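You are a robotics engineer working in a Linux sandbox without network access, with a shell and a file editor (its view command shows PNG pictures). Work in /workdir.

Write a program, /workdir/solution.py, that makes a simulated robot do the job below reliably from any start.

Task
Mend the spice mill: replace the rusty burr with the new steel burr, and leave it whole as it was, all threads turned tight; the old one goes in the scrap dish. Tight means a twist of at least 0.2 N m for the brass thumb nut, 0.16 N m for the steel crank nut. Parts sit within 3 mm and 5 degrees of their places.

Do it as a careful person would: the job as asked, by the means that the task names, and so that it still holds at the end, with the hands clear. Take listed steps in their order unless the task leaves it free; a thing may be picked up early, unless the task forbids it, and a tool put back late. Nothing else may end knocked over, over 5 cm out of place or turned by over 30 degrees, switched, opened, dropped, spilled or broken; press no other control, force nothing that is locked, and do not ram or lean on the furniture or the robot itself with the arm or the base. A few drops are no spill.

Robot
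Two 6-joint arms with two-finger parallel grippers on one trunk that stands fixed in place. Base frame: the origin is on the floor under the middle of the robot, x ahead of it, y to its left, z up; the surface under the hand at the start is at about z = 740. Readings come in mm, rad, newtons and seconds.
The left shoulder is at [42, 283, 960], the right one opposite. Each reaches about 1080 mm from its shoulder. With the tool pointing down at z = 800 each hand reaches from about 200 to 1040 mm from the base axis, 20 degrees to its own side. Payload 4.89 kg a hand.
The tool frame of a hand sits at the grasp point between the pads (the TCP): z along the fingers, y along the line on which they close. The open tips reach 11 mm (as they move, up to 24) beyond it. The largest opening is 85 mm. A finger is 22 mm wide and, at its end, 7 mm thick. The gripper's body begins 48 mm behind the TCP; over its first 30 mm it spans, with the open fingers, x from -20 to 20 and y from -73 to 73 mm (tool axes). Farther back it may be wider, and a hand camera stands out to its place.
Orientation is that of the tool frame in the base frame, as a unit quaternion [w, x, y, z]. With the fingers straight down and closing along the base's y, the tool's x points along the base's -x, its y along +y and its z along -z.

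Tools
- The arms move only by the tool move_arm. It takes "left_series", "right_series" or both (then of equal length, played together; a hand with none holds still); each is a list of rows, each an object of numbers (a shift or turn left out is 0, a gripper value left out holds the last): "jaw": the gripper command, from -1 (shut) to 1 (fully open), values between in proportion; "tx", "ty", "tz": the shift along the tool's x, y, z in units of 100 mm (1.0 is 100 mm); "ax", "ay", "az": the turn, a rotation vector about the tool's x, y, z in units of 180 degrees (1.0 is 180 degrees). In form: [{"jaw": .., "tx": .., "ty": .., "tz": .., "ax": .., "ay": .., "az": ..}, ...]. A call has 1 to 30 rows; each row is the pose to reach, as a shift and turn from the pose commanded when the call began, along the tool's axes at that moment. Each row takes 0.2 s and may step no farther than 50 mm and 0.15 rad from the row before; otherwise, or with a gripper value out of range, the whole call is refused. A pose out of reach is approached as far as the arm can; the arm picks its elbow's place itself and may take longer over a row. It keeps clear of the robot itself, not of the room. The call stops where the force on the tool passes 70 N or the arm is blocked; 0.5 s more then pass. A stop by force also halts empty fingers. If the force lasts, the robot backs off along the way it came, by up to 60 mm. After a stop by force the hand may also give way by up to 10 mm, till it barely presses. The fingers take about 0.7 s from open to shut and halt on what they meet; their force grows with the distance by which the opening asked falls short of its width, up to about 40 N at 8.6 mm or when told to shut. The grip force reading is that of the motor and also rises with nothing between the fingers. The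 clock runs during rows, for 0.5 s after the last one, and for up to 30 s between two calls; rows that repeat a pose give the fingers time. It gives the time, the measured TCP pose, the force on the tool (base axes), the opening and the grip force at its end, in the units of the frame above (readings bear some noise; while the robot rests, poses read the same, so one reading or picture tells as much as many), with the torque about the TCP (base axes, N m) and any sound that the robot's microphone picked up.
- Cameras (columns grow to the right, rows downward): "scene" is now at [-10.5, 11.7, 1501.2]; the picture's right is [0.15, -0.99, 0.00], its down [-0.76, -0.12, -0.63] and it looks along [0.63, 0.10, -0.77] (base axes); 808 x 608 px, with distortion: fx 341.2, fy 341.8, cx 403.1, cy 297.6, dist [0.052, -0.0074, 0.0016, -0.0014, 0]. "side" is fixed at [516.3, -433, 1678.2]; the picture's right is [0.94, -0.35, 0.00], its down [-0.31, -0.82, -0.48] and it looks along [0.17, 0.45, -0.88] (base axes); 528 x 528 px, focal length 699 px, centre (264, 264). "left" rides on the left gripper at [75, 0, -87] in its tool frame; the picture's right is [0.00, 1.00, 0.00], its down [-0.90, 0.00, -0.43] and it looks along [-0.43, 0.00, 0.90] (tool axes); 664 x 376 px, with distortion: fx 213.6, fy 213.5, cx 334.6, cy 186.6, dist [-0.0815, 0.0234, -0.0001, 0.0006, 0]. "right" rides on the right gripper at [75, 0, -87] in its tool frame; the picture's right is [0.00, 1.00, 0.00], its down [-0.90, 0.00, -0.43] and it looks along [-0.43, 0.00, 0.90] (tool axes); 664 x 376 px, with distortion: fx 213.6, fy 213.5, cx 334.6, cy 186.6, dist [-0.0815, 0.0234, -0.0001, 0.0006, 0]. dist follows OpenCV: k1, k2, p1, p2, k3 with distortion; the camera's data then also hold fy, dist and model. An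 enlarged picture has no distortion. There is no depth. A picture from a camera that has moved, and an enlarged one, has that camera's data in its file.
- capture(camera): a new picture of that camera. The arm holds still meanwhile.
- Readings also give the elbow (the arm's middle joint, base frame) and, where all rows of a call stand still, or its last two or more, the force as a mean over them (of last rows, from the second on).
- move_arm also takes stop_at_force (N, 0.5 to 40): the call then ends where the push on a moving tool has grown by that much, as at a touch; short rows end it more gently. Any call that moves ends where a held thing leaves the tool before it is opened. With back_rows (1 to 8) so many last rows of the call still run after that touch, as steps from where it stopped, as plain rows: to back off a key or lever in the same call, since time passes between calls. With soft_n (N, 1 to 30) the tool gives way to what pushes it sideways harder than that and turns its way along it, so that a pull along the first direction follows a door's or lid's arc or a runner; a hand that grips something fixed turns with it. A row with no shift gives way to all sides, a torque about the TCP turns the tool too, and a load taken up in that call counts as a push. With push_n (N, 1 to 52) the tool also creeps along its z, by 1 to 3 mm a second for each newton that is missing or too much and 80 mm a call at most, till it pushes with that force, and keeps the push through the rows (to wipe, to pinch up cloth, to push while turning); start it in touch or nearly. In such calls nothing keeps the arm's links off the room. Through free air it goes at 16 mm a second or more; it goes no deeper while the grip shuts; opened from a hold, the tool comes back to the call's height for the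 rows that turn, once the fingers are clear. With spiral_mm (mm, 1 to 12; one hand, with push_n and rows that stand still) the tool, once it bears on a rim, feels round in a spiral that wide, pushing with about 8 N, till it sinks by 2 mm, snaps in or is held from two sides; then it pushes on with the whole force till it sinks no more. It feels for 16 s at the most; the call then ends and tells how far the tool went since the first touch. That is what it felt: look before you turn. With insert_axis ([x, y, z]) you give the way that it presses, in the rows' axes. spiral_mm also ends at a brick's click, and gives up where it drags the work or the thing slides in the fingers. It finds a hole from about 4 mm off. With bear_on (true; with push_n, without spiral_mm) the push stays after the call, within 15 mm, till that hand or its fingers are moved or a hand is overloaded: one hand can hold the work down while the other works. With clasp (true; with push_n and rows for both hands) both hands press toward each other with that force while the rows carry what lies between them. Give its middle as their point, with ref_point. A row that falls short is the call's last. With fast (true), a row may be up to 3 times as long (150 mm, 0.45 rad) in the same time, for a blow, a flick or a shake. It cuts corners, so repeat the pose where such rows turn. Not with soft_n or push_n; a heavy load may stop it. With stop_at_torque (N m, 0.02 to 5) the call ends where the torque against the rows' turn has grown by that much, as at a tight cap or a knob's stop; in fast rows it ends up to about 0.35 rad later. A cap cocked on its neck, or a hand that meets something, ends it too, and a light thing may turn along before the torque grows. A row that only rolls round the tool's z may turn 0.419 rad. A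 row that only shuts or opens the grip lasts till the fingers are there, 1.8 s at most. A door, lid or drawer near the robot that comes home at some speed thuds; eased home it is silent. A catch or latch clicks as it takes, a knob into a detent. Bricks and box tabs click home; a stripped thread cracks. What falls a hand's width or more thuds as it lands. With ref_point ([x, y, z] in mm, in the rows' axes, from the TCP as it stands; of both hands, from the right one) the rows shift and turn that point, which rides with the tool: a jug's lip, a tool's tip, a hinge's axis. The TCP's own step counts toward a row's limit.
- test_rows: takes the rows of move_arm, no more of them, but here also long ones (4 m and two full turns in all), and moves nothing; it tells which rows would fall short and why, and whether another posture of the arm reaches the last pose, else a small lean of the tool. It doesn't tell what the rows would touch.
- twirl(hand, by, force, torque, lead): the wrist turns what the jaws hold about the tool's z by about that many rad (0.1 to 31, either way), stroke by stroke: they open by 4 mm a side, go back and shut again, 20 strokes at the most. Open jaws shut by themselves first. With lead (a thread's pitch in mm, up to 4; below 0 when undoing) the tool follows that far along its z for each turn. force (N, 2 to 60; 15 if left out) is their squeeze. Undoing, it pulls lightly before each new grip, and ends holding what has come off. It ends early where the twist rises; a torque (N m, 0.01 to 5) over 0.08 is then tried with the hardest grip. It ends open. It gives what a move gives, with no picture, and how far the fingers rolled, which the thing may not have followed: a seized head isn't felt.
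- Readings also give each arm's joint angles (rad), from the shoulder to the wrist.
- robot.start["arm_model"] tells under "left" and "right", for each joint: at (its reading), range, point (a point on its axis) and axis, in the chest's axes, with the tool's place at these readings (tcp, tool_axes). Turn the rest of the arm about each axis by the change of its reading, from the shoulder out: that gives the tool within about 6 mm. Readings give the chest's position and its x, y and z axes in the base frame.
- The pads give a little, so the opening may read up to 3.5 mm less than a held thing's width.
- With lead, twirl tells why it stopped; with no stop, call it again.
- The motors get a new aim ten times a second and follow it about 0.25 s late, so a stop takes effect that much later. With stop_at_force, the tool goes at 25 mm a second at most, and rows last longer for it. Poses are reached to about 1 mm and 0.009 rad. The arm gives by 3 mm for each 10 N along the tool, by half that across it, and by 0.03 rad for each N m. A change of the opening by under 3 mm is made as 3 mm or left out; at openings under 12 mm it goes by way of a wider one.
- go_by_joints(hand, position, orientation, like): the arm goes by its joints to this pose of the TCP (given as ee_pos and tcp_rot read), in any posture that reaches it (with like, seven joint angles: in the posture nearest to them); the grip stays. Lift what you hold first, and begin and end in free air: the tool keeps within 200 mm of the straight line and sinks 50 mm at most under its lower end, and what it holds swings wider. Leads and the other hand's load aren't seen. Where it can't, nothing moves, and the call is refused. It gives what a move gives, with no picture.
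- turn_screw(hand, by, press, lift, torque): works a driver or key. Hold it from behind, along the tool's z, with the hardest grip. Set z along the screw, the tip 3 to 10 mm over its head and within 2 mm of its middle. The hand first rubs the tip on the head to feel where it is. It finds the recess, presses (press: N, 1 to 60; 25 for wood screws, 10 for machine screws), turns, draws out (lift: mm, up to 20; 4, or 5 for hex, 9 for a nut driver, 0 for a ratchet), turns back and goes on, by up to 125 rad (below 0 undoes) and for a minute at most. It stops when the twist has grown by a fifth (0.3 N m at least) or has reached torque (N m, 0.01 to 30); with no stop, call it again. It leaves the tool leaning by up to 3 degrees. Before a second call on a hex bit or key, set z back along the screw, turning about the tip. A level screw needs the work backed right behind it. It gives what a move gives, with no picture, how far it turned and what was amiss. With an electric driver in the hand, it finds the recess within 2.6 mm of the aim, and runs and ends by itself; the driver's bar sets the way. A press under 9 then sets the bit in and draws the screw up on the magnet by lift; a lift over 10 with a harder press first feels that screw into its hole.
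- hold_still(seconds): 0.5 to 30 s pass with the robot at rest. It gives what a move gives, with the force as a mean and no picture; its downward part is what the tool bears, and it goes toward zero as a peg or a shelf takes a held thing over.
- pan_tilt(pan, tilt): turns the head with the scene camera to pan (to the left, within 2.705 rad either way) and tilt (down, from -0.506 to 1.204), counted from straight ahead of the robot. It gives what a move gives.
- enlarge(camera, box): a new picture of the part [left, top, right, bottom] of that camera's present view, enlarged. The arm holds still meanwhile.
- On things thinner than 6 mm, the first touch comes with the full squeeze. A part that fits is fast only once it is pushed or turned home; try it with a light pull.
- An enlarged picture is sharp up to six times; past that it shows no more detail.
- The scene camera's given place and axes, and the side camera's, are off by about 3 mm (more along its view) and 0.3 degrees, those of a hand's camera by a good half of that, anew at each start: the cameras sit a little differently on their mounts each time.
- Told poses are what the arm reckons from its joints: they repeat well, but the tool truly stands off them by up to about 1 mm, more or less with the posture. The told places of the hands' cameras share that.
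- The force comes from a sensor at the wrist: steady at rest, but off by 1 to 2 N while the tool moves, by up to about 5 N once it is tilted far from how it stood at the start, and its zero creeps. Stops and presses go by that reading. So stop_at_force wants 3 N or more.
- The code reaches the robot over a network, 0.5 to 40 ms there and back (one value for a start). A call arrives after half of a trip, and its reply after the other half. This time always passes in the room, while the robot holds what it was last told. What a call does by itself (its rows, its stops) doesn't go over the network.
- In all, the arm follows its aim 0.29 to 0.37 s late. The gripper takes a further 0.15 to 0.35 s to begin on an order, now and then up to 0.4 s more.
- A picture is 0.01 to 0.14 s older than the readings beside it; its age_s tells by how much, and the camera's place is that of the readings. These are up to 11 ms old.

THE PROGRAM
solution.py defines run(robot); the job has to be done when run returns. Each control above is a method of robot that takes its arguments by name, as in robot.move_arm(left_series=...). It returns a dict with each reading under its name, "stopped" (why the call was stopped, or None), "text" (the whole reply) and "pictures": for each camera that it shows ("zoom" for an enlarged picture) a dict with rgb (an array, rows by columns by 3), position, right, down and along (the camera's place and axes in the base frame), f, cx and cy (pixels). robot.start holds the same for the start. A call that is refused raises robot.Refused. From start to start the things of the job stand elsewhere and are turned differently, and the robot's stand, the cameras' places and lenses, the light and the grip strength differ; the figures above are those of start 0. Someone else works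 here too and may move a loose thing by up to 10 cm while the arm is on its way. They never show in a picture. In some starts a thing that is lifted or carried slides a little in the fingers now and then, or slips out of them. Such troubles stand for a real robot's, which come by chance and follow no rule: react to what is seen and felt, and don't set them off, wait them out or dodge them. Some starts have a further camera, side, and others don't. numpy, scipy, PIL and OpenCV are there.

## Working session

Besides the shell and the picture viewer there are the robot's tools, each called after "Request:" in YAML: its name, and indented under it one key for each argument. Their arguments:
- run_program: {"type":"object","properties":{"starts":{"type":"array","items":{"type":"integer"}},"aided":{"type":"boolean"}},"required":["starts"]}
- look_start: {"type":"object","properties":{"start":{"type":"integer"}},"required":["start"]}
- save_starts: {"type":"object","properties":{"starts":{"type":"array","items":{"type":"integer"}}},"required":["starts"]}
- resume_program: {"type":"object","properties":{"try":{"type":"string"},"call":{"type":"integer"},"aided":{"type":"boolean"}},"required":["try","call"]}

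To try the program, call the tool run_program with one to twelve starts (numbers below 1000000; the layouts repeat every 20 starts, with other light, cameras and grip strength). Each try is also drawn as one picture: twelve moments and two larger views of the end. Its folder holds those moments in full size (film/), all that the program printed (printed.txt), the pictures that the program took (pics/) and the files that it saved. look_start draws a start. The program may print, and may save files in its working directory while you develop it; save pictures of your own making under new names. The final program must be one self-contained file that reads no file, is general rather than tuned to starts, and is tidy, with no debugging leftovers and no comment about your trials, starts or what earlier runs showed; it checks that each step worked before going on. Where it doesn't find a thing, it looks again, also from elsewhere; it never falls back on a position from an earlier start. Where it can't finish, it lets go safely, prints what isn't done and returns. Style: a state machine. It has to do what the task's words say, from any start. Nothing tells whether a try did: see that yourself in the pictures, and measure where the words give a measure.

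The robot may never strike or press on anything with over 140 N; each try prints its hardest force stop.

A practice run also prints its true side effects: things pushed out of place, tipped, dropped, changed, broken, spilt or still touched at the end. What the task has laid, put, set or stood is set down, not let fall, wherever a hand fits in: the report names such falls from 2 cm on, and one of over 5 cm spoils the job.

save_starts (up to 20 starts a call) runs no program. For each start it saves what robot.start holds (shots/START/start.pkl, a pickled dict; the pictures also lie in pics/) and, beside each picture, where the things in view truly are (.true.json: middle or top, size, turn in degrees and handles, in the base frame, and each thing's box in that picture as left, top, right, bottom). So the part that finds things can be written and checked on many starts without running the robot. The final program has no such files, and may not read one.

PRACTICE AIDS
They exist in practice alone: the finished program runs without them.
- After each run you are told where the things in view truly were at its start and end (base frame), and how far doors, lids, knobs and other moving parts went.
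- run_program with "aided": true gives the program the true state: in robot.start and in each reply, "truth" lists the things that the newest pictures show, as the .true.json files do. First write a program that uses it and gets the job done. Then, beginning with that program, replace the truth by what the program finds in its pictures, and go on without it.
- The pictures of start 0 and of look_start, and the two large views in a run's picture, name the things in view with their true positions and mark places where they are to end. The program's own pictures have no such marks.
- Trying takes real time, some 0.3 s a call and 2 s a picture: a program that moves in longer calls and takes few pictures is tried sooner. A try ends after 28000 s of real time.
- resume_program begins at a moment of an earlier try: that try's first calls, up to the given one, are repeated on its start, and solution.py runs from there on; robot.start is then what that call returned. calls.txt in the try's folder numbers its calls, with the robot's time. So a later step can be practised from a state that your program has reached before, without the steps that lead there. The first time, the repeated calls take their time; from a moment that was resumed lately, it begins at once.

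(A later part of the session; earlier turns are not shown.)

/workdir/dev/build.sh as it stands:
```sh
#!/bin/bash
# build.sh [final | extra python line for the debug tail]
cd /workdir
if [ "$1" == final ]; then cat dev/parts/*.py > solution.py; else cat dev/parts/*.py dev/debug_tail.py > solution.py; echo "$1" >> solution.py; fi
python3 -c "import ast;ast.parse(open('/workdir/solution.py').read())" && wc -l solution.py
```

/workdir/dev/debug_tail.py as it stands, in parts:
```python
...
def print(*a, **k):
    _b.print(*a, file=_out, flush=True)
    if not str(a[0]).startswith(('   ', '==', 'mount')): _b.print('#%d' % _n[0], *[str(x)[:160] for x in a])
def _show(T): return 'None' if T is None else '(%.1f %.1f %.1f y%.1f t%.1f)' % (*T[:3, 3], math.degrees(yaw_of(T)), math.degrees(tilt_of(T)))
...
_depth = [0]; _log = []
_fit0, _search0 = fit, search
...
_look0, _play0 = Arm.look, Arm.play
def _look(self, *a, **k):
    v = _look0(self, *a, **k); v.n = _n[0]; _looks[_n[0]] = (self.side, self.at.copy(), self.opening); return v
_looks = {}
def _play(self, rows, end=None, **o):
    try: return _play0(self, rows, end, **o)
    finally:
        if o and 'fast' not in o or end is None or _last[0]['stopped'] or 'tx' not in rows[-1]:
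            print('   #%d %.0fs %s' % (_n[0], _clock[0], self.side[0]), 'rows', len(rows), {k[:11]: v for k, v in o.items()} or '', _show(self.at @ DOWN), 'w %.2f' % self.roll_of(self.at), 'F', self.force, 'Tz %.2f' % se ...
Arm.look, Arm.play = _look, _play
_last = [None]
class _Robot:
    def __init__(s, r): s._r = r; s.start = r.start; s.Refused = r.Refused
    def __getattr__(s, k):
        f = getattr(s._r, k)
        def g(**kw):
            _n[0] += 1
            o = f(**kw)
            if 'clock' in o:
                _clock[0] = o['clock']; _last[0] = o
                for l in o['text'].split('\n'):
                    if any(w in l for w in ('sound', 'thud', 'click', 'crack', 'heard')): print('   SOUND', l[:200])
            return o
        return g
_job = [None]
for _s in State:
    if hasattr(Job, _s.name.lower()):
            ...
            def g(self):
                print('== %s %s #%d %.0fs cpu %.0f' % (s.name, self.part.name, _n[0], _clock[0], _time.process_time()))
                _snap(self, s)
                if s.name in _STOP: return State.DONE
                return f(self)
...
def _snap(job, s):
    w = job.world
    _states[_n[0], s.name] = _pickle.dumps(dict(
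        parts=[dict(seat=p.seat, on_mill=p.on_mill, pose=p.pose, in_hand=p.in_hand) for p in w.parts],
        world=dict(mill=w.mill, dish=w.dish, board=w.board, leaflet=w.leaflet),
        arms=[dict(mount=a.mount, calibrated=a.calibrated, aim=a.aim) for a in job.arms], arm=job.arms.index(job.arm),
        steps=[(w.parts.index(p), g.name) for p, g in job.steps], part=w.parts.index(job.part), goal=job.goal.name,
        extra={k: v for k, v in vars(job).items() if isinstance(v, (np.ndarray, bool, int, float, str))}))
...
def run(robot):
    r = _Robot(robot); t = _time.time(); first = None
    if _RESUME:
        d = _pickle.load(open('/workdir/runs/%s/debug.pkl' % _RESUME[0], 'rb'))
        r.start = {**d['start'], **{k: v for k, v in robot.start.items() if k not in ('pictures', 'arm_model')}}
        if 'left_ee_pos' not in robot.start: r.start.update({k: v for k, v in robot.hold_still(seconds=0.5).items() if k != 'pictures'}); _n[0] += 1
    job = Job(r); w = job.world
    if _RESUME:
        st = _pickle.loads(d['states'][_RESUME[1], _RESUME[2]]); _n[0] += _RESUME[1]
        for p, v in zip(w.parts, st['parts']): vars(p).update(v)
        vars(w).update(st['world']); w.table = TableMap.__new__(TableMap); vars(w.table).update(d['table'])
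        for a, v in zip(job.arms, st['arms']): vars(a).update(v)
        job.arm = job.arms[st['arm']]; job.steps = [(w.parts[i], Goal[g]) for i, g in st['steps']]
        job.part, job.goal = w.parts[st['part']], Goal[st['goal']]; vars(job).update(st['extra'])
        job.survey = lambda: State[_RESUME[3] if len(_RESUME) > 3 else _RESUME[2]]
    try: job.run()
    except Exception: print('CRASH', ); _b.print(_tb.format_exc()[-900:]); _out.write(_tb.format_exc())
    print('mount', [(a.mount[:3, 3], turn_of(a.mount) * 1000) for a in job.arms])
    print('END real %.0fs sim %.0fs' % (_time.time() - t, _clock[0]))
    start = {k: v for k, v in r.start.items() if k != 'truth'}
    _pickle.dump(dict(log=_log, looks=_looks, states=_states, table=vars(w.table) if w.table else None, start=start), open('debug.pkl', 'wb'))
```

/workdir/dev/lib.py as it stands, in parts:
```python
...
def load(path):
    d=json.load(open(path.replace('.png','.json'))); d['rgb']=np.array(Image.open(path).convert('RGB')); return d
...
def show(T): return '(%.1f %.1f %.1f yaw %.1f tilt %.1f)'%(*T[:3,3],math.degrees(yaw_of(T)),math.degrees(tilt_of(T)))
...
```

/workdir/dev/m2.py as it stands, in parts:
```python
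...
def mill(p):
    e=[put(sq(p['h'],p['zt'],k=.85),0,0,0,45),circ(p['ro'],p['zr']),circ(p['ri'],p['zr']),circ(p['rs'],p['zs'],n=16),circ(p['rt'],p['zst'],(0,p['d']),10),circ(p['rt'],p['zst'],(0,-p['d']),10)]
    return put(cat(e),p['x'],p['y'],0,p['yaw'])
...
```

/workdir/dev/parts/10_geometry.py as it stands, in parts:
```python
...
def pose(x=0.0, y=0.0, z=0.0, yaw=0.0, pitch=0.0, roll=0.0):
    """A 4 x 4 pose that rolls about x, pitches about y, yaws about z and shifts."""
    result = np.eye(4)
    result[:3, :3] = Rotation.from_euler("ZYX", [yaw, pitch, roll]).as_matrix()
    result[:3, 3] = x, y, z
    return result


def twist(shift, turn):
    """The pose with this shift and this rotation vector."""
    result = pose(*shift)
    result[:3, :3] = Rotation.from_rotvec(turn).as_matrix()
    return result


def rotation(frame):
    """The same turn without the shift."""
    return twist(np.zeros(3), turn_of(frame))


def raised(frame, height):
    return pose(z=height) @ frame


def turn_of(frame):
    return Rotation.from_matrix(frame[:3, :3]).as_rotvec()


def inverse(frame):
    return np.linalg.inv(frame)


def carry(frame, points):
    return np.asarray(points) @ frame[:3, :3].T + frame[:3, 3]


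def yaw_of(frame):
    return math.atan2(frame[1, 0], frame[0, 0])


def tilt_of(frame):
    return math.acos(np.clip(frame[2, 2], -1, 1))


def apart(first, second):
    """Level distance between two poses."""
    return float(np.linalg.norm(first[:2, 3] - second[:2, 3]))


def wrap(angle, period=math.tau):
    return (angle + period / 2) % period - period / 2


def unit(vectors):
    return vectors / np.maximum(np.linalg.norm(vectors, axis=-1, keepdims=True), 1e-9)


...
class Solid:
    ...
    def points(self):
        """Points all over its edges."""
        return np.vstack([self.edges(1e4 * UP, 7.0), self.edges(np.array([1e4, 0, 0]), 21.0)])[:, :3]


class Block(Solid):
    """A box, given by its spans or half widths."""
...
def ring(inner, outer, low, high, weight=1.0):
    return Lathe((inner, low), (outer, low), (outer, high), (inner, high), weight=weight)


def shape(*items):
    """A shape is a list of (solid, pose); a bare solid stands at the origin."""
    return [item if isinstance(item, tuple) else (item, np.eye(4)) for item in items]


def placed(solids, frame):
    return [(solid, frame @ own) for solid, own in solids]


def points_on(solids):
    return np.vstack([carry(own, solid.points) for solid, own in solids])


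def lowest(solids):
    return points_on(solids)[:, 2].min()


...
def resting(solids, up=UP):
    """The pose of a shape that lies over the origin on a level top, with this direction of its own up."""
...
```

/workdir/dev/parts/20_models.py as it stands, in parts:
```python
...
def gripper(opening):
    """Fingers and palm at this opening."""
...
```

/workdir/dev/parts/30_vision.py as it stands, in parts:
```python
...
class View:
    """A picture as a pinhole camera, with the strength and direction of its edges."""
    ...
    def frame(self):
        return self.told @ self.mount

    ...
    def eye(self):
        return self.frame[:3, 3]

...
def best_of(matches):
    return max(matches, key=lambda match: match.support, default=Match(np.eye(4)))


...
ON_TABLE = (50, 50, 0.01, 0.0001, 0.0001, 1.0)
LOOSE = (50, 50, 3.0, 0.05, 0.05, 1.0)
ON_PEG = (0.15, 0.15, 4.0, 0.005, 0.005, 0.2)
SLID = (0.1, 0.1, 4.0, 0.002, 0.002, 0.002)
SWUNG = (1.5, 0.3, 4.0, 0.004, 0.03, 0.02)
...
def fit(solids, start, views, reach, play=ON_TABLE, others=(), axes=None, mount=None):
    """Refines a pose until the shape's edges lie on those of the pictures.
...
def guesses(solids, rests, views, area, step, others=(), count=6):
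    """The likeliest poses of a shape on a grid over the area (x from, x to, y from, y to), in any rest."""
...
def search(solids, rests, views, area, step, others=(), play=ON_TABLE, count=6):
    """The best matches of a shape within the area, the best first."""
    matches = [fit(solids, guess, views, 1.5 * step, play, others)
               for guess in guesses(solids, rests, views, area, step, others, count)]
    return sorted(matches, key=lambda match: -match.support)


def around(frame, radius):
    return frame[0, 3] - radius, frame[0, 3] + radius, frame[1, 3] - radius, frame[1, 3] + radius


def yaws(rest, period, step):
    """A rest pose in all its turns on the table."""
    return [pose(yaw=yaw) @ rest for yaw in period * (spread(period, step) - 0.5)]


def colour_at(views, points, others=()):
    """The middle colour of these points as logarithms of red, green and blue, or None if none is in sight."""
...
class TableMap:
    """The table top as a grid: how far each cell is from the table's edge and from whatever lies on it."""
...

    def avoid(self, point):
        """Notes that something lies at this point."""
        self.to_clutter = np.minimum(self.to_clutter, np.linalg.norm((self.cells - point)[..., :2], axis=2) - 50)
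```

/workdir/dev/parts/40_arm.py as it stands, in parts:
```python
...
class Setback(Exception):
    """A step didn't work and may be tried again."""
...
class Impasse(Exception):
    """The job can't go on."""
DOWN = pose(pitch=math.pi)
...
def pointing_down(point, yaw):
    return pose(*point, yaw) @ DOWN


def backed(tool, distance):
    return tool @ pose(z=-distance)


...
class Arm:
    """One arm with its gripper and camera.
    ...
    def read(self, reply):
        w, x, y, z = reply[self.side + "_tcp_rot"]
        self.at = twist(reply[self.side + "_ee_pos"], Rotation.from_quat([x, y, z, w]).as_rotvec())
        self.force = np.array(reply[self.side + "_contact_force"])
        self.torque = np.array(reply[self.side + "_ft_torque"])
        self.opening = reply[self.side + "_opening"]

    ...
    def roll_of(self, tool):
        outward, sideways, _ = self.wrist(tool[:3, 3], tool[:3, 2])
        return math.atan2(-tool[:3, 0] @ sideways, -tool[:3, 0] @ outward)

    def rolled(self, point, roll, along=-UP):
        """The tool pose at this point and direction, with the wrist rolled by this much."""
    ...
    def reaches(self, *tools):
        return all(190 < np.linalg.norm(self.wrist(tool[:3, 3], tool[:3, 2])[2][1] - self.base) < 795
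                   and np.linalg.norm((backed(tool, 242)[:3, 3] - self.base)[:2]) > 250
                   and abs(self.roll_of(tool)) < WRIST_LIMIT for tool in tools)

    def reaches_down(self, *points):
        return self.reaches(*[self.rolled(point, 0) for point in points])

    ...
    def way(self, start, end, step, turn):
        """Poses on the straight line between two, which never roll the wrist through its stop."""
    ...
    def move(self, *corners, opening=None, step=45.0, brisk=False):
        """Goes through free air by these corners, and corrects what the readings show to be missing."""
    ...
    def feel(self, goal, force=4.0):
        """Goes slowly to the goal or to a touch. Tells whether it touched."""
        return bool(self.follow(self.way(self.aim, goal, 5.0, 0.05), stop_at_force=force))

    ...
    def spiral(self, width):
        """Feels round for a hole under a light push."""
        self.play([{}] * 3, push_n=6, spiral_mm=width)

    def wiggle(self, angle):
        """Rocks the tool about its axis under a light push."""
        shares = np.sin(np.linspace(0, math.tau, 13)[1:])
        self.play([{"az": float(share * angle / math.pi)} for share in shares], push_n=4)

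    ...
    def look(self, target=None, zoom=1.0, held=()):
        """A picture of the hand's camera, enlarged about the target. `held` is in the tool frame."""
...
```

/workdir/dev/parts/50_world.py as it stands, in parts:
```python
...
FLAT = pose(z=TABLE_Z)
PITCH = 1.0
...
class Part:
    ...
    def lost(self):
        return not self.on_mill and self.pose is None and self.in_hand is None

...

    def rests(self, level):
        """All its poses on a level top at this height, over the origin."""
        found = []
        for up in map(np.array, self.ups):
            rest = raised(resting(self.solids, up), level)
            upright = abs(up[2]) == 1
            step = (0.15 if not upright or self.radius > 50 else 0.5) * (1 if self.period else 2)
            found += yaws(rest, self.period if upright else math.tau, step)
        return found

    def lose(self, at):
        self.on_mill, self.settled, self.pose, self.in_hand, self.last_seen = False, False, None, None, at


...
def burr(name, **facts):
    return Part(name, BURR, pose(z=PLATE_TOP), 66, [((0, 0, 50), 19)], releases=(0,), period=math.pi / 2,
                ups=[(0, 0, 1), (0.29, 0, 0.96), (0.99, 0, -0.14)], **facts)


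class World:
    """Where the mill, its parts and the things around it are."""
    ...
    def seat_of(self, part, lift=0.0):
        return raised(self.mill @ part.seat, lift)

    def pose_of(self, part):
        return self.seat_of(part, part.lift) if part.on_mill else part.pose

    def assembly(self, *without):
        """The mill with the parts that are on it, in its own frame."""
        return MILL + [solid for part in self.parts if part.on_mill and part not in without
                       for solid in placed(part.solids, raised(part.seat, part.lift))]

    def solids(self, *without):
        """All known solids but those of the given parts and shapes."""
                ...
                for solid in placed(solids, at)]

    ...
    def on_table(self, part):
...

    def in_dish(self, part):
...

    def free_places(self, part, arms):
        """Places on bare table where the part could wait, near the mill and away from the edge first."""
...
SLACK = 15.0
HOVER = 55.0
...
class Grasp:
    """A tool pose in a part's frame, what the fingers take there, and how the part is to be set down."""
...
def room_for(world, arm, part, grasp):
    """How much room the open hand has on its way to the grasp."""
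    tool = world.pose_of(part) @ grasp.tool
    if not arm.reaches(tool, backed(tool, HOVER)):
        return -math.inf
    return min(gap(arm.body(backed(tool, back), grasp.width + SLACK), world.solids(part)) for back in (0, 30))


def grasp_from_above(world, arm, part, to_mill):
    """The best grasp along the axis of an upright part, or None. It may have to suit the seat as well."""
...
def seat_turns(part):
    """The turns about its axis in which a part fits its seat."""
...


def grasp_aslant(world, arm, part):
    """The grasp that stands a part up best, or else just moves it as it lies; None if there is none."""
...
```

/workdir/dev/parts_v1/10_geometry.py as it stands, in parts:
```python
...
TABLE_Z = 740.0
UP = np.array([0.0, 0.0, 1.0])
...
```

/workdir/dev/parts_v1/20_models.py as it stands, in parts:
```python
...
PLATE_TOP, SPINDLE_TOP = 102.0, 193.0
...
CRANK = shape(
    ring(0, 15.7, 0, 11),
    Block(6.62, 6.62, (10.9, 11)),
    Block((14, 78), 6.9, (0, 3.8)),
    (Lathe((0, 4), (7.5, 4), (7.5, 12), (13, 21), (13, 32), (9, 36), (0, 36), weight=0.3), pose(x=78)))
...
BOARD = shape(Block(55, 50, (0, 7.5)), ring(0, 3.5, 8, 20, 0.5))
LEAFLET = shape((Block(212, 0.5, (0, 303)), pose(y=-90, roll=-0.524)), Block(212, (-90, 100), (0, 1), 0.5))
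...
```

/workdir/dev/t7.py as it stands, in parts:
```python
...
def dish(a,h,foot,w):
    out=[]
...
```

```bash
cd /workdir && rm dev/parts/60_job.py && cat > dev/parts/55_workplace.py <<'E'


# ---------------------------------------------------------------- getting about and finding things

CEILING = TABLE_Z + 330
BOARD_TOP = 8.0


class Workplace:
    """The robot at the table."""

    def __init__(self, robot):
        self.robot = robot
        self.world = World()
        self.arms = Arm(robot, "left"), Arm(robot, "right")
        self.arm = self.arms[0]

    # Getting about

    def held(self):
        """The solids in the hand, in the tool frame."""
        return [solid for part in self.world.parts if part.in_hand is not None
                for solid in placed(part.solids, part.in_hand)]

    def body(self, tool, opening):
        return self.arm.body(tool, opening) + placed(self.held(), tool)

    def travel(self, goal, opening=None):
        """Takes the hand to the goal, going no higher than the things on the way demand."""
        arm, obstacles = self.arm, self.world.obstacles()
        height = max(arm.aim[2, 3], goal[2, 3])
        while True:
            corners = [raised(tool, height - tool[2, 3]) for tool in (arm.aim, goal)]
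            bodies = (self.body(tool, max(arm.opening, opening or 0))
                      for tool in [corners[0], *arm.way(*corners, 25.0, 0.25)])
            if height > CEILING or all(lowest(body) > TABLE_Z + 20 and gap(body, obstacles, 14) >= 14
                                       for body in bodies):
                break
            height += 25
        if height - goal[2, 3] > 40:
            arm.move(*corners, opening=opening, brisk=not arm.holding)
            arm.move(goal, step=30.0)
        else:
            arm.move(*corners, goal, opening=opening, brisk=not arm.holding)

    def park(self, arm):
        """Takes an empty hand up and out of the way."""
        rest = arm.rolled([430, arm.outboard * 600, CEILING + 50], 0)
        arm.move(raised(arm.aim, max(CEILING - arm.aim[2, 3], 0)), rest, brisk=True)

    def use(self, arm):
        if arm is not self.arm:
            self.park(self.arm)
            self.arm = arm
        if not arm.calibrated and arm.reaches_down(carry(self.world.mill, 300 * UP)):
            self.calibrate()

    # Taking pictures

    def views_around(self, point, height, zoom, rolls=(-1.4, 0, 1.4)):
        """Pictures of a point from several sides, with the hand about this high over it."""
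        arm, views, obstacles = self.arm, [], self.world.obstacles()
        inward = unit((arm.base - point) * [1, 1, 0])
        opening = None if arm.holding else 85
        for roll in sorted(rolls, reverse=arm.roll_of(arm.aim) > 0):
            tools = (arm.rolled(point + (height + lift) * UP + shift * inward, roll)
                     for lift in (0, 60, 120) for shift in (0, -60, 60, 120, 200))
            tool = next((tool for tool in tools if arm.reaches(tool)
                         and gap(self.body(tool, opening or arm.opening), obstacles) > 20), None)
            if tool is not None:
                self.travel(tool, opening)
                views.append(arm.look(point if zoom > 1 else None, zoom, self.held()))
        return views

    def look_at(self, part, at):
        """A picture of a part and what is around it, from where the hand is."""
        close = part.radius < 50 and apart(at, self.world.mill) > 110
        return self.arm.look(part.middle(at), 2.5 if close else 1.6, self.held())

    def overviews(self):
        """Sets of pictures of the whole table, the scene camera's first: those at hand, then new ones."""
        robot, pictures = self.robot, self.robot.start["pictures"]
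        yield [View(pictures["scene"])] + [View(pictures[arm.side], arm.mount, placed(gripper(85), arm.at))
                                           for arm in self.arms]
        for pan, side, roll in ((0.0, 250, 0.0), (0.3, 420, 1.5), (-0.3, 150, -1.5)):
            views = []
            for arm in self.arms:
                arm.move(raised(arm.aim, max(CEILING - arm.aim[2, 3], 0)),
                         arm.rolled([560, arm.outboard * side, CEILING + 70], arm.outboard * roll), opening=85)
                views.append(arm.look())
                self.park(arm)
            robot.pan_tilt(pan=pan, tilt=0.88)
            yield [View(robot.capture(camera="scene")["pictures"]["scene"]), *views]

    # The mill and the things around it

    def read_overview(self, views):
        """Finds what is still unknown of the mill, the leaflet, the table, the dish and the board."""
        world = self.world
        if world.mill is None:
            bare = world.assembly(world.crank, world.old_burr)
            match = best_of(search(bare, yaws(FLAT, math.pi, 0.13), views, (250, 900, -450, 600), 10))
            if match.support < 0.33:
                return
            world.mill = match.pose
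            self.sight_crank(views)
        if world.leaflet is None:
            match = best_of(search(LEAFLET, yaws(FLAT @ pose(yaw=-math.pi / 2), 2.0, 0.07), views,
                                   (550, 1250, -450, 650), 14, world.solids()))
            world.leaflet = match.pose if match.support > 0.33 else None
        world.table = TableMap(views[0], world.mill[:3, 3], world.solids())
        if world.dish is None:
            world.dish = self.search_flat(DISH, views, world.table.area)
        if world.board is None:
            world.board = self.search_flat(BOARD, views, world.table.area)

    def search_flat(self, solids, views, area):
        """Finds the white dish or the blue board by outline and colour. Gives its pose, or None."""
        world = self.world
        others = world.solids(solids)
        inside = np.array([(x, y, 6.0) for x in (-45, -30, 30, 45) for y in (-25, 0, 25)])
        for match in search(solids, yaws(FLAT, math.pi, 0.15), views, area, 8, others, count=14):
            colour = colour_at(views, carry(match.pose, inside), others)
            if match.support > 0.33 and colour is not None:
                red, _, blue = colour - world.table.wood
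                if (red > 0 and blue - red > 0.3) if solids is DISH else (red < -0.3 and blue - red > 0.7):
                    return match.pose
        return None

    def sight_crank(self, views):
        """Finds which way the crank points on the mill, and with it the square of the burr."""
        world, crank = self.world, self.world.crank
        rests = yaws(pose(z=TABLE_Z + crank.seat[2, 3]), math.tau, 0.08)
        match = best_of(fit(CRANK, guess, views, 6, (2, 2, 0.5, 0.01, 0.01, 1), world.solids(crank))
                        for guess in guesses(CRANK, rests, views, around(world.mill, 2), 4))
        for part in (crank, world.old_burr, world.new_burr):
            part.seat = pose(z=part.seat[2, 3], yaw=yaw_of(inverse(world.mill) @ match.pose))
        return match.support > 0.4

    def calibrate(self):
        """Works out how the hand's camera sits on its mount, from pictures all round the mill."""
        arm, world = self.arm, self.world
        for _ in range(3):
            views = []
            for roll, side, height in ((-2.3, 0, 265), (-0.8, 35, 300), (0.8, -35, 300), (2.3, 0, 265)):
                tool = arm.rolled(carry(world.mill, height * UP), roll) @ pose(y=side)
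                if arm.reaches(tool):
                    self.travel(tool, 85)
                    views.append(arm.look(carry(world.mill, 130 * UP), 1.5))
            match = fit(world.assembly(), world.mill, views, 7, mount=arm.mount)
            if match.support > 0.55:
                world.mill, arm.calibrated = match.pose, True
                return views
            arm.mount[:] = np.eye(4)
            self.search_mill()
        raise Impasse("the mill can't be seen clearly")

    def sight_mill(self, views):
        """Updates the mill's pose from pictures, or else searches for it. Tells whether it had stayed put."""
        world = self.world
        match = fit(world.assembly(), world.mill, views, 4)
        if match.support < 0.65:
            match = best_of([match, *(fit(world.assembly(), match.pose, views, reach) for reach in (4, 12))])
        if match.support < 0.45:
            self.search_mill()
            return False
        stayed = apart(match.pose, world.mill) < 6
        world.mill = match.pose
        return stayed

    def search_mill(self):
        arm, world = self.arm, self.world
        arm.move(raised(arm.aim, max(CEILING - arm.aim[2, 3], 0)))
        for radius, rolls in ((130, (-1.2, 1.2)), (300, (-2.4, 0, 2.4))):
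            views = self.views_around(world.mill[:3, 3], 370, 1, rolls)
            rests = yaws(FLAT @ rotation(world.mill), math.pi, 0.13)
            match = best_of(search(world.assembly(), rests, views, around(world.mill, radius), 8))
            if match.support > 0.36:
                world.mill = match.pose
                return
        raise Impasse("the mill can't be found")

    def sight_dish(self, view):
        """Updates the dish's pose from a picture, or else searches for it. Tells whether it had stayed put."""
        world, before = self.world, self.world.dish
        match = fit(DISH, before, [view], 10, others=world.solids(DISH))
        if match.support > 0.5:
            world.dish = match.pose
            return apart(match.pose, before) < 12
        for radius, height in ((130, 230), (300, 330)):
            views = self.views_around(before[:3, 3], height, 1, (-1.2, 1.2))
            found = self.search_flat(DISH, views, around(before, radius))
            if found is not None:
                world.dish = found
                return False
        raise Impasse("the scrap dish can't be found")

    # Loose parts

    def is_part(self, part, match, views):
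        """Whether a match is good, and of this part rather than one that looks like it."""
        if match.support < 0.45 or part.tint is None:
            return match.support >= 0.45
        world, (centre, width) = self.world, part.holds[0]
        twins = [carry(world.pose_of(other), other.holds[0][0]) for other in world.parts
                 if other is not part and other.tint and world.pose_of(other) is not None]
        if any(np.linalg.norm(twin - carry(match.pose, centre)) < 10 for twin in twins):
            return False
        inside = ring(0, 0.3 * width, 0, 1).points + centre
        colour = colour_at(views, carry(match.pose, inside))
        return colour is None or (colour - world.table.wood) @ part.tint[0] > part.tint[1]

    def sight_loose(self, part, guess):
        """Looks for a loose part where it should be. Notes its pose, or that it is lost."""
        view = self.look_at(part, guess)
        match = fit(part.solids, guess, [view], 5, ON_TABLE, self.world.solids(part))
        if match.support > 0.42:
            part.pose = match.pose
        else:
            part.lose(guess)

    def examine(self, part, guess):
        """Looks closely at a guess from several sides. Tells whether the part is there, and notes its pose."""
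        others, middle = self.world.solids(), part.middle(guess)
        level = max(lowest(placed(part.solids, guess)), TABLE_Z)
        views = self.views_around(middle, middle[2] - level + 80, 2.2 if part.radius < 50 else 1.5)
        match = best_of([fit(part.solids, guess, views, 5, LOOSE, others), *search(
            part.solids, part.rests(level), views, around(pose(*middle), 15), 2 + part.radius / 50, others, LOOSE)])
        if not self.is_part(part, match, views):
            return False
        part.pose = match.pose
        if tilt_of(match.pose) < 0.08:
            x, y, z = match.pose[:3, 3]
            part.pose = pose(x, y, z if z > TABLE_Z + 2.5 else TABLE_Z, yaw_of(match.pose))
        return True

    def seek_on_top(self, part, views, level, area):
        """Searches pictures for the part lying at this height, and examines what they show."""
        rests = part.rests(level) + part.rests(level + BOARD_TOP, upright_only=True)
        matches = search(part.solids, rests, views, area, 4 + part.radius / 40, self.world.solids(), LOOSE, 10)
        distinct = [match for k, match in enumerate(matches)
                    if match.support > 0.3 and all(apart(match.pose, other.pose) > 12 for other in matches[:k])]
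        return any(self.examine(part, match.pose) for match in distinct[:3])

    def seek_on_mill(self, part):
        """Looks for the part on its own spindle or stud, and then on the mill's top."""
        world = self.world
        for _ in range(2):
            views = self.views_around(carry(world.mill, 130 * UP), 160, 1.5, (-2, 0, 2))
            if self.sight_mill(views):
                break
        seat = world.seat_of(part)
        rests = [rest for lift in (0, 6, 12)
                 for rest in yaws(pose(z=seat[2, 3] + lift), part.period, 2 / max(part.radius / 4, 8))]
        match = best_of(fit(part.solids, guess, views, 5, LOOSE, world.solids())
                        for guess in guesses(part.solids, rests, views, around(seat, 8), 3))
        if not self.is_part(part, match, views):
            return self.seek_on_top(part, views, TABLE_Z + PLATE_TOP, around(world.mill, 100))
        off = inverse(seat) @ match.pose
        fits = part.turns or (off[2, 3] < 3 and abs(wrap(yaw_of(off), part.period)) < 0.15)
        if fits and apart(seat, match.pose) < 3 and tilt_of(off) < 0.15:
            part.on_mill, part.lift = True, float(np.clip(off[2, 3], 0, part.turns))
        else:
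            part.pose = match.pose
        return True

    def hunt(self, part):
        """Searches for a lost part, first where it was last seen and then all over the table."""
        world = self.world
        last = next(at for at in (part.last_seen, world.board, world.mill) if at is not None)
        if part.last_seen is not None and apart(last, world.mill) < 150 and self.seek_on_mill(part):
            return
        x0, x1, y0, y1 = world.table.area
        sweep = [pose(x, y) for y in np.arange(y0 + 170, y1, 300) for x in (x0 + 150, x0 + 450)]
        for place in [last, *sorted(sweep, key=lambda place: apart(place, last))]:
            point = np.array([*place[:2, 3], TABLE_Z])
            self.use(next((arm for arm in self.arms if arm.reaches_down(point + 270 * UP)), self.arm))
            if self.seek_on_top(part, self.views_around(point, 270, 1.5), TABLE_Z, around(place, 170)):
                return
        raise Impasse(f"the {part.name} can't be found")
E
cat > dev/parts/60_job.py <<'E'


# ---------------------------------------------------------------- the job

class State(Enum):
    SURVEY = auto()
    NEXT_STEP = auto()
    LOCATE = auto()
    APPROACH = auto()
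    UNSCREW = auto()
    PICK = auto()
    SET_DOWN = auto()
    FIT_IN = auto()
    ALIGN = auto()
    SCREW_ON = auto()
    RECOVER = auto()
    CHECK = auto()
    GIVE_UP = auto()
    DONE = auto()


class Goal(Enum):
    TABLE = "set aside"
    DISH = "put in the scrap dish"
    MILL = "fitted to the mill"


STROKE = 5.5                    # the wrist's roll in one stroke on a nut
LEAD = PITCH * STROKE / math.tau
NUT_SLACK = 9.0
PATIENCE = 60                   # states that one step may take


class Job(Workplace):
    """A state machine: each state is the method of its name, which returns the next state."""

    def __init__(self, robot):
        super().__init__(robot)
        world = self.world
        outer = [world.steel_nut, world.crank, *world.brass_nuts, world.hopper]
        self.steps = [*[(part, Goal.TABLE) for part in outer], (world.old_burr, Goal.DISH),
                      *[(part, Goal.MILL) for part in (world.new_burr, *reversed(outer))]]
        self.part, self.goal = self.steps[0]
        self.errand = self.goal     # where the part is taken now; the table may be a stop on its way
        self.grasp = None
        self.surveyed = self.checked = False
        self.patience = PATIENCE
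        self.trouble = "too many tries"

    def run(self):
        state = State.SURVEY
        while state is not State.DONE:
            self.patience -= 1
            try:
                state = getattr(self, state.name.lower())() if self.patience > 0 else self.give_up()
            except (Setback, self.robot.Refused) as setback:
                print(f"{self.part.name}: {setback}")
                self.trouble, state = str(setback), State.RECOVER
            except Impasse as impasse:
                self.trouble, state = str(impasse), State.GIVE_UP

    # Planning

    def survey(self):
        """Finds the mill, the dish, the new burr and all that is in the way."""
        world = self.world
        for views in self.overviews():
            self.read_overview(views)
            if world.dish is not None and world.leaflet is not None:
                break
        if world.dish is None:
            raise Impasse(f"the {'mill' if world.mill is None else 'scrap dish'} can't be found")
        self.arm = self.arms[0]
        self.park(self.arms[1])
        if not self.sight_crank(self.calibrate()):
            raise Setback("the crank isn't seen on the mill")
        if world.new_burr.lost:
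            self.hunt(world.new_burr)
        world.table = TableMap(views[0], world.mill[:3, 3], world.solids())
        self.surveyed = True
        return State.NEXT_STEP

    def is_done(self, part, goal):
        if goal is Goal.TABLE:
            return self.world.on_table(part)
        return part.settled and (part.on_mill if goal is Goal.MILL else self.world.in_dish(part))

    def next_step(self):
        while self.steps and self.is_done(*self.steps[0]):
            self.steps.pop(0)
            self.patience = PATIENCE
        if not self.steps:
            return State.CHECK
        self.part, self.goal = self.steps[0]
        return State.LOCATE if self.part.lost else State.APPROACH

    def locate(self):
        self.hunt(self.part)
        return State.NEXT_STEP

    def last_stop(self):
        """A point over the place where the part is to end."""
        world = self.world
        return carry(world.dish, 200 * UP) if self.part is world.old_burr else carry(world.mill, 300 * UP)

    def choose_grasp(self):
        """Sets the arm, the grasp and the errand."""
        world, part = self.world, self.part
        at = world.pose_of(part)
        grip = carry(at, part.grip_z * UP)
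        for arm in sorted(self.arms, key=lambda arm: not arm.reaches_down(grip, grip + 150 * UP, self.last_stop())):
            self.errand = self.goal if arm.reaches_down(self.last_stop()) else Goal.TABLE
            if part.on_mill and part.turns and arm.reaches_down(grip):
                tool = arm.rolled(grip, STROKE / 2 if self.goal is Goal.MILL else -STROKE / 2)
                self.grasp = Grasp(inverse(at) @ tool, *part.holds[0], resting(part.solids))
            else:
                self.grasp = grasp_from_above(world, arm, part, self.errand is Goal.MILL)
            if self.grasp is None and not part.on_mill:
                self.errand = Goal.TABLE
                self.grasp = grasp_from_above(world, arm, part, False) or grasp_aslant(world, arm, part)
            if self.grasp is not None:
                self.use(arm)
                return
        raise Setback("no hand has room to grasp it")

    def tools_for(self, targets):
        """Tool poses within reach that bring the held part to one of these poses, the least roll first."""
        arm = self.arm
        tools = [target @ inverse(self.part.in_hand) for target in targets]
        return sorted((tool for tool in tools if arm.reaches(tool, raised(tool, 100))),
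                      key=lambda tool: abs(arm.roll_of(tool) - 0.5 * arm.roll_of(arm.aim)))

    def place_for(self):
        """The tool pose that sets the held part in the dish or on the table, with room around it."""
        world = self.world
        if self.errand is Goal.DISH:
            places, obstacles = [raised(world.dish, DISH_FLOOR)], world.solids(DISH)
        else:
            arms = [arm for arm in (self.arm, *self.arms) if arm.reaches_down(self.last_stop())]
            places, obstacles = world.free_places(self.part, [self.arm, *arms[:1]]), world.obstacles()
        options = []
        for rank, place in enumerate(islice(places, 30)):
            for k, tool in enumerate(self.tools_for([place @ rest for rest in yaws(self.grasp.rest, math.tau, 0.4)])):
                body = self.body(tool, self.grasp.width + SLACK)
                ends = points_on(placed(self.held(), tool))
                room = min(gap(body, obstacles, 40), world.table.to_edge_at(ends) - 20)
                options.append((room - k - 2 * rank, room, tool))
                if room >= 40:
                    break
            if options and max(room for _, room, _ in options) >= 40:
                break
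        options = [option for option in options if option[1] > 12]
        if not options:
            raise Setback("there is no room to set it down")
        return max(options, key=lambda option: option[0])[2]

    # Taking a part

    def approach(self):
        """Brings the open fingers round the part as it is now seen."""
        world, part = self.world, self.part
        self.choose_grasp()
        on_thread = part.on_mill and part.turns
        self.travel(backed(world.pose_of(part) @ self.grasp.tool, HOVER),
                    self.grasp.width + (NUT_SLACK if on_thread else SLACK))
        if part.on_mill and self.goal is Goal.MILL and not on_thread:
            return State.ALIGN
        if not part.on_mill:
            self.sight_loose(part, part.pose)
        elif not self.sight_mill([self.look_at(part, world.pose_of(part))]):
            return State.APPROACH
        if part.lost:
            return State.LOCATE
        self.reach_down(world.pose_of(part) @ self.grasp.tool)
        if on_thread:
            return State.SCREW_ON if self.goal is Goal.MILL else State.UNSCREW
        return State.PICK

    def reach_down(self, tool):
        arm = self.arm
        arm.move(backed(tool, 35))
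        if arm.feel(tool, 6) and np.linalg.norm(arm.at[:3, 3] - tool[:3, 3]) > 3:
            raise Setback("the fingers touched something on the way down")

    def check_grip(self, margin=3.5):
        if abs(self.arm.opening - self.grasp.width) > margin:
            raise Setback(f"the fingers shut to {self.arm.opening:.0f} mm, not on the part")

    def unscrew(self):
        """Turns the nut stroke by stroke until it follows a light pull."""
        arm, part = self.arm, self.part
        idle = arm.force[2]
        part.settled = False
        for _ in range(15):
            arm.turn(STROKE, LEAD, opening=0)
            self.check_grip()
            part.lift = min(part.lift + LEAD, part.turns)
            if part.lift > part.turns - 1.0:
                before, height = arm.aim, arm.at[2, 3]
                arm.feel(raised(before, 2))
                if arm.at[2, 3] > height + 1 and arm.force[2] > idle - 2.5 and not arm.feel(raised(before, 6)):
                    return self.lift_off(inverse(pointing_down(part.grip_z * UP, 0)))
                arm.move(before)
            arm.turn(-STROKE, opening=part.width + NUT_SLACK)
        raise Setback("it doesn't come off its thread")

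    def pick(self):
        """Shuts the fingers, which bring the part to their middle and square to them."""
        arm, centre = self.arm, self.grasp.centre
        arm.grip(0)
        self.check_grip()
        seen = inverse(arm.at) @ self.world.pose_of(self.part)
        axis = seen[:3, 2]
        squared = twist(carry(seen, centre) * [1, 0, 1], np.cross(axis, unit(axis * [1, 0, 1])))
        before = arm.aim
        if arm.feel(raised(before, 5), 8):
            arm.move(before)
            raise Setback("something holds it down")
        return self.lift_off(squared @ rotation(seen) @ inverse(pose(*centre)))

    def lift_off(self, in_hand):
        part = self.part
        part.lose(None)
        part.in_hand, self.arm.holding = in_hand, self.grasp.width
        self.draw_up()
        return State.FIT_IN if self.errand is Goal.MILL else State.SET_DOWN

    def draw_up(self):
        """Raises the held part clear of what it stood on."""
        arm, part = self.arm, self.part
        at = arm.at @ part.in_hand
        on_peg = apart(at, self.world.seat_of(part)) < 20
        rise = TABLE_Z + part.peg_top + 16 - lowest(placed(part.solids, at)) if on_peg else 0
        arm.move(raised(arm.aim, max(rise, 25)), step=20.0)

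    def sight_held(self, view):
        """Updates how the part sits in the hand from a picture. Tells whether it has slid."""
        arm, part, before = self.arm, self.part, self.part.in_hand
        view.screens = placed(gripper(arm.opening), arm.at)

        def match_from(in_hand, play):
            return fit(part.solids, arm.at @ in_hand, [view], 4, play, axes=arm.at[:3, :3])

        match = match_from(before, SLID if part.turns and tilt_of(arm.at @ DOWN) < 0.2 else SWUNG)
        if match.support < 0.52:
            centre, down = carry(before, self.grasp.centre), -arm.at[2, :3] * [1, 0, 1]
            other = best_of(match_from(pose(*centre + slide * down, pitch=swing) @ pose(*-centre) @ before, SWUNG)
                            for slide in (0, 5, 10) for swing in (0, 0.15, -0.15, 0.4, -0.4, 0.8, -0.8))
            match = other if other.support > match.support + 0.08 else match
        if match.support > 0.4:
            part.in_hand = inverse(arm.at) @ match.pose
        view.screens = placed([*gripper(arm.opening), *self.held()], arm.at)
        change = inverse(before) @ part.in_hand
        return np.linalg.norm(change[:3, 3]) > 4 or tilt_of(change) > 0.08

    # Putting it down

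    def let_go(self, back=HOVER):
        self.part.in_hand = None
        self.arm.grip(self.grasp.width + 12)
        self.arm.move(backed(self.arm.aim, back))

    def set_down(self):
        """Lowers the held part by feel onto the table or into the dish."""
        arm, world, part = self.arm, self.world, self.part
        level = TABLE_Z + DISH_FLOOR * (self.errand is Goal.DISH)
        tool = self.place_for()
        self.travel(raised(tool, 45))
        view = arm.look(part.middle(arm.at @ part.in_hand), 1.3, self.held())
        if self.sight_held(view) or self.errand is Goal.DISH and not self.sight_dish(view):
            return State.SET_DOWN
        if not arm.feel(raised(tool, -12)):
            raise Setback("it didn't touch down")
        if lowest(self.body(arm.at, arm.opening)) > level + 5:
            self.sight_held(self.look_at(part, arm.at @ part.in_hand))
        at = arm.at @ part.in_hand
        if lowest(self.body(arm.at, arm.opening)) > level + 7:
            world.table.avoid(part.middle(at))
            raise Setback("something is in the way where it should stand")
        part.lose(at)
        self.let_go()
        if tilt_of(at) < 0.6:
            part.settled = True
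            self.sight_loose(part, pose(*at[:2, 3], level, yaw_of(at)))
        return State.NEXT_STEP

    def fit_in(self):
        """Lines the held part up over its seat and lowers it in by feel."""
        arm, world, part = self.arm, self.world, self.part
        seat = world.seat_of(part, part.turns * PITCH)
        tools = self.tools_for([seat @ pose(yaw=turn) for turn in seat_turns(part)])
        if not tools or tilt_of(tools[0] @ DOWN) > 0.2:
            raise Setback("it can't be brought to its seat in this grasp")
        turn = inverse(seat) @ tools[0] @ part.in_hand
        over = TABLE_Z + part.peg_top - seat[2, 3]
        self.travel(raised(tools[0], over + 22))
        view = arm.look(carry(seat, 0.8 * over * UP), 1.6, self.held())
        slid = self.sight_held(view)
        if not self.sight_mill([view]) or slid:
            return State.FIT_IN
        seat = world.seat_of(part, part.turns * PITCH) @ turn
        arm.move(raised(seat @ inverse(part.in_hand), over + 6))
        self.lower_in(seat)
        part.on_mill, part.lift = True, part.turns * PITCH
        if part.turns:
            part.in_hand = None
            return State.SCREW_ON
        self.let_go(max(HOVER, TABLE_Z + SPINDLE_TOP + 35 - arm.at[2, 3]))
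        return State.ALIGN

    def lower_in(self, seat):
        arm, part = self.arm, self.part

        def short():
            return (arm.at @ part.in_hand)[2, 3] - seat[2, 3]

        for attempt in range(7):
            arm.feel(raised(arm.aim, -max(short(), 0) - 5))
            if short() > 2.2:
                self.sight_held(self.look_at(part, arm.at @ part.in_hand))
            if short() < -4:
                raise Setback("it went past its seat")
            if short() < (3.5 if attempt else 2.2):
                return
            if part.turns or attempt % 2 == 0:
                arm.spiral(4)
            else:
                arm.wiggle(0.04 * (attempt + 1))
        raise Setback(f"it stays {short():.0f} mm over its seat")

    def seen_off_seat(self, part, views):
        """How the part stands relative to its seat in these pictures; None if it isn't seen there."""
        seat = self.world.seat_of(part)
        match = fit(part.solids, seat, views, 4, ON_PEG, self.world.solids(part))
        off = inverse(seat) @ match.pose
        return off if match.support > 0.4 and off[2, 3] < 3.5 else None

    def align(self):
        """Checks that the part is down on its seat, and turns it the way that it was."""
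        arm, world, part = self.arm, self.world, self.part
        for last_look in (False, False, True):
            views = [self.look_at(part, world.seat_of(part))]
            if not self.sight_mill(views):
                return State.APPROACH
            off = self.seen_off_seat(part, views)
            if off is None:
                raise Setback("it isn't down on its seat")
            if last_look or abs(yaw_of(off)) < (0.03 if part is world.new_burr else 0.06):
                break
            hover = arm.aim
            self.reach_down(pointing_down(carry(world.seat_of(part), part.grip_z * UP), yaw_of(hover @ DOWN)))
            arm.turn(-yaw_of(off), opening=0, rate=0.04, stop_at_torque=0.1)
            arm.grip(part.width + 12)
            arm.move(hover)
        part.settled = True
        return State.NEXT_STEP

    def screw_on(self):
        """Runs the nut down its thread with a light grip, and tightens it."""
        arm, world, part = self.arm, self.world, self.part
        loose, snug = part.width + NUT_SLACK, part.width - 4
        arm.grip(loose)
        arm.move(arm.rolled(carry(world.pose_of(part), part.grip_z * UP), STROKE / 2), brisk=True)
        arm.grip(snug)
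        self.check_grip(2.3)
        for stroke in range(15):
            rolled_from = arm.roll_of(arm.aim)
            if stroke == 0:
                met = arm.turn(-STROKE, push_n=3, stop_at_torque=0.1)
            else:
                met = arm.turn(-STROKE, -LEAD * (part.lift > -1), snug, stop_at_torque=0.08)
            self.check_grip(2.3)
            part.lift -= PITCH * (rolled_from - arm.roll_of(arm.at)) / math.tau
            if met and self.tighten():
                break
            arm.turn(STROKE / 2 - arm.roll_of(arm.aim), opening=loose)
        else:
            self.steps.insert(0, (part, Goal.TABLE))
            raise Setback("it doesn't get tight")
        if part.lift > 2.5:
            self.steps.insert(0, (part, Goal.TABLE))
            raise Setback("it binds before its seat")
        part.lift, part.settled = 0.0, True
        arm.move(backed(arm.aim, HOVER))
        return State.NEXT_STEP

    def tighten(self):
        """Turns the nut with the hardest grip. Tells whether it twice bore more than the twist asked."""
        arm, part, borne = self.arm, self.part, 0
        arm.turn(1.9 - arm.roll_of(arm.aim), opening=part.width + NUT_SLACK)
        for margin in (0.1, 0.1, 0.04, 0.04):
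            borne += bool(arm.turn(-1.0, opening=0, rate=0.06, stop_at_torque=part.torque + margin))
            arm.grip(part.width + NUT_SLACK)
            if borne == 2:
                return True
        return False

    # Trouble and the end

    def recover(self):
        """Sets a held part aside for a new grasp; else frees the hand and looks for the part anew."""
        arm, part = self.arm, self.part
        if arm.holding:
            self.errand = Goal.TABLE
            self.draw_up()
            return State.SET_DOWN
        if not self.surveyed:
            return State.SURVEY
        if not part.lost:
            part.lose(self.world.pose_of(part) if part.in_hand is None else arm.at @ part.in_hand)
        arm.grip(max(arm.opening, (self.grasp.width if self.grasp else 0) + NUT_SLACK))
        if arm.at[2, 3] < CEILING:
            arm.move(backed(arm.aim, HOVER))
        return State.NEXT_STEP

    def check(self):
        """Looks the mill and the dish over. A nut or the old burr that isn't in place is seen to once more."""
        world = self.world
        for _ in range(2):
            views = self.views_around(carry(world.mill, 140 * UP), 150, 1.5, (-1.8, 0, 1.8))
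            if self.sight_mill(views):
                break
        amiss = [(part, Goal.MILL) for part in world.parts if part.on_mill and part is not world.new_burr
                 and self.seen_off_seat(part, views) is None]
        if not self.scrap_is_in_dish():
            amiss.append((world.old_burr, Goal.DISH))
        self.steps = amiss
        if amiss and not self.checked and all(part.turns or goal is Goal.DISH for part, goal in amiss):
            self.checked = True
            for part, goal in amiss:
                part.lose(world.seat_of(part) if goal is Goal.MILL else world.dish)
            return State.NEXT_STEP
        if amiss:
            raise Impasse("not all parts are seen in their places")
        self.park(self.arm)
        print("The mill is mended.")
        return State.DONE

    def scrap_is_in_dish(self):
        world, scrap = self.world, self.world.old_burr
        self.use(next(arm for arm in (*self.arms, self.arm)
                      if arm.reaches_down(carry(world.dish, 200 * UP)) or arm is self.arms[1]))
        views = self.views_around(world.dish[:3, 3], 170, 1.5, (0,))
        match = fit(scrap.solids, scrap.pose, views, 6, ON_TABLE, world.solids(scrap))
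        return match.support > 0.42

    def give_up(self):
        """Puts down what the hand holds, takes the hand away and tells what is left to do."""
        arm = self.arm
        troubles = (Setback, Impasse, self.robot.Refused)
        self.errand = Goal.TABLE
        for _ in range(3):
            with suppress(*troubles):
                if arm.holding:
                    self.draw_up()
                    self.set_down()
        with suppress(*troubles):
            if arm.holding:
                arm.feel(raised(arm.aim, TABLE_Z - arm.aim[2, 3]))
        with suppress(*troubles):
            arm.grip(max(arm.opening, 40))
            self.park(arm)
        print(f"Stopped: {self.trouble}")
        for part, goal in self.steps:
            print(f"Not done: {part.name} {goal.value}")
        return State.DONE


def run(robot):
    Job(robot).run()
E
python3 - <<'E'
p='/workdir/dev/parts/50_world.py'; s=open(p).read()
a=s.index("    def rests(self"); b=s.index("    def lose(self")
s=s[:a]+'''    def rests(self, level, upright_only=False):
        """Its poses over the origin on a level top at this height."""
        found = []
        for up in map(np.array, self.ups[:1] if upright_only else self.ups):
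            on_end = abs(up[2]) == 1
            step = 0.15 if self.radius > 50 or (self.period and abs(up[2]) < 0.5) else 0.35
            found += yaws(raised(resting(self.solids, up), level), self.period if on_end else math.tau, step)
        return found

'''+s[b:]
s=s.replace('''    if not arm.reaches(tool, backed(tool, HOVER)):
''','''    if not arm.reaches(tool, backed(tool, HOVER)) or lowest(placed(gripper(grasp.width), tool)) < TABLE_Z:
''')
open(p,'w').write(s)
p='/workdir/dev/parts/30_vision.py'; s=open(p).read()
s=s.replace('''    def avoid(self, point):''','''    def to_edge_at(self, points):
        """The least distance of these points from the table's edge."""
        index = (points[:, :2] - self.cells[0, 0, :2]) / self.CELL
        return ndimage.map_coordinates(self.to_edge, index.T, order=0).min()

    def avoid(self, point):''')
open(p,'w').write(s)
p='/workdir/dev/debug_tail.py'; s=open(p).read()
s=s.replace("parts=[dict(seat=p.seat, on_mill=p.on_mill, pose=p.pose, in_hand=p.in_hand) for p in w.parts]","parts=[dict(seat=p.seat, on_mill=p.on_mill, pose=p.pose, in_hand=p.in_hand, settled=p.settled, lift=p.lift, last_seen=p.last_seen) for p in w.parts], grasp=job.grasp and vars(job.grasp), errand=job.errand.name")
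s=s.replace("dict(mount=a.mount, calibrated=a.calibrated, aim=a.aim)","dict(mount=a.mount, calibrated=a.calibrated, aim=a.aim, holding=a.holding)")
s=s.replace("vars(job).update(st['extra'])","vars(job).update(st['extra']); job.grasp = st['grasp'] and Grasp(**st['grasp']); job.errand = Goal[st['errand']]")
s=s.replace("vars(w.table).update(d['table'])","vars(w.table).update(d['table']); w.table.clutter = shape(*[Block(*zip(l, h)) for l, h in w.table.clutter])")
s=s.replace("table=vars(w.table) if w.table else None","table={**vars(w.table), 'clutter': [(b.low, b.high) for b, _ in w.table.clutter]} if w.table else None")
s=s.replace("""    v = _look0(self, *a, **k); v.n = _n[0]; _looks[_n[0]] = (self.side, self.at.copy(), self.opening); return v""","""    v = _look0(self, *a, **k); v.n = _n[0]; _looks[_n[0]] = (self.side, self.at.copy(), self.opening); return v
_is0 = Workplace.is_part
def _is(self, part, m, views):
    r = _is0(self, part, m, views)
    c = colour_at(views, carry(m.pose, ring(0, 0.3 * part.width, 0, 1).points + part.holds[0][0]))
    print('   is_part', part.name, _show(m.pose), '%.2f' % m.support, None if c is None else c - self.world.table.wood, r)
    return r
Workplace.is_part = _is
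_cg0 = Job.choose_grasp
def _cg(self):
    _cg0(self); g = self.grasp; t = self.world.pose_of(self.part) @ g.tool
    print('   grasp', self.arm.side, self.errand.name, _show(t @ DOWN), 'w', g.width, 'rest tilt %.0f' % math.degrees(tilt_of(g.rest)), 'place lean %.0f' % math.degrees(tilt_of(g.rest @ g.tool @ DOWN)))
Job.choose_grasp = _cg
_sh0 = Job.sight_held
def _sh(self, view):
    b = self.part.in_hand; _depth[0] += 1
    try: r = _sh0(self, view)
    finally: _depth[0] -= 1
    a = self.part.in_hand; c = a @ inverse(b)
    v = View.__new__(View); vars(v).update(vars(view)); v.screens = placed(gripper(self.arm.opening), self.arm.at)
    sup = _fit0(self.part.solids, self.arm.at @ a, [v], 1, (0.05,) * 3 + (0.001,) * 3).support
    print('   held', self.part.name, 'd', a[:3, 3] - b[:3, 3], 'turn', np.degrees(turn_of(c)), 'sup %.2f' % sup, 'pic', view.n, 'SLID' if r else '')
    return r
Job.sight_held = _sh""")
open(p,'w').write(s)
E
dev/build.sh; head -c 1500 runs/016_start0/calls.txt | head -14; ls runs/016_start0/pics | sed -n '9,20p' | tr '\n' ' '; python3 - <<'E'
import pickle
d=pickle.load(open('/workdir/runs/016_start0/debug.pkl','rb')); print(list(d['looks'])[:12])
E
```

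```text
1881 solution.py
1 32.6 s move_arm
2 34.7 s move_arm
3 35.8 s move_arm
4 37.4 s move_arm
5 37.4 s enlarge
6 39.7 s move_arm
7 39.7 s enlarge
8 41.6 s move_arm
9 41.6 s enlarge
10 43.8 s move_arm
11 43.9 s enlarge
12 47.1 s move_arm
13 47.1 s enlarge
14 48.8 s move_arm
006_zoom.json 006_zoom.png 009_zoom.json 009_zoom.png 011_zoom.json 011_zoom.png 013_zoom.json 013_zoom.png 016_zoom.json 016_zoom.png 018_zoom.json 018_zoom.png [5, 7, 9, 11, 13, 15, 17, 20, 22, 24, 27, 54]
```

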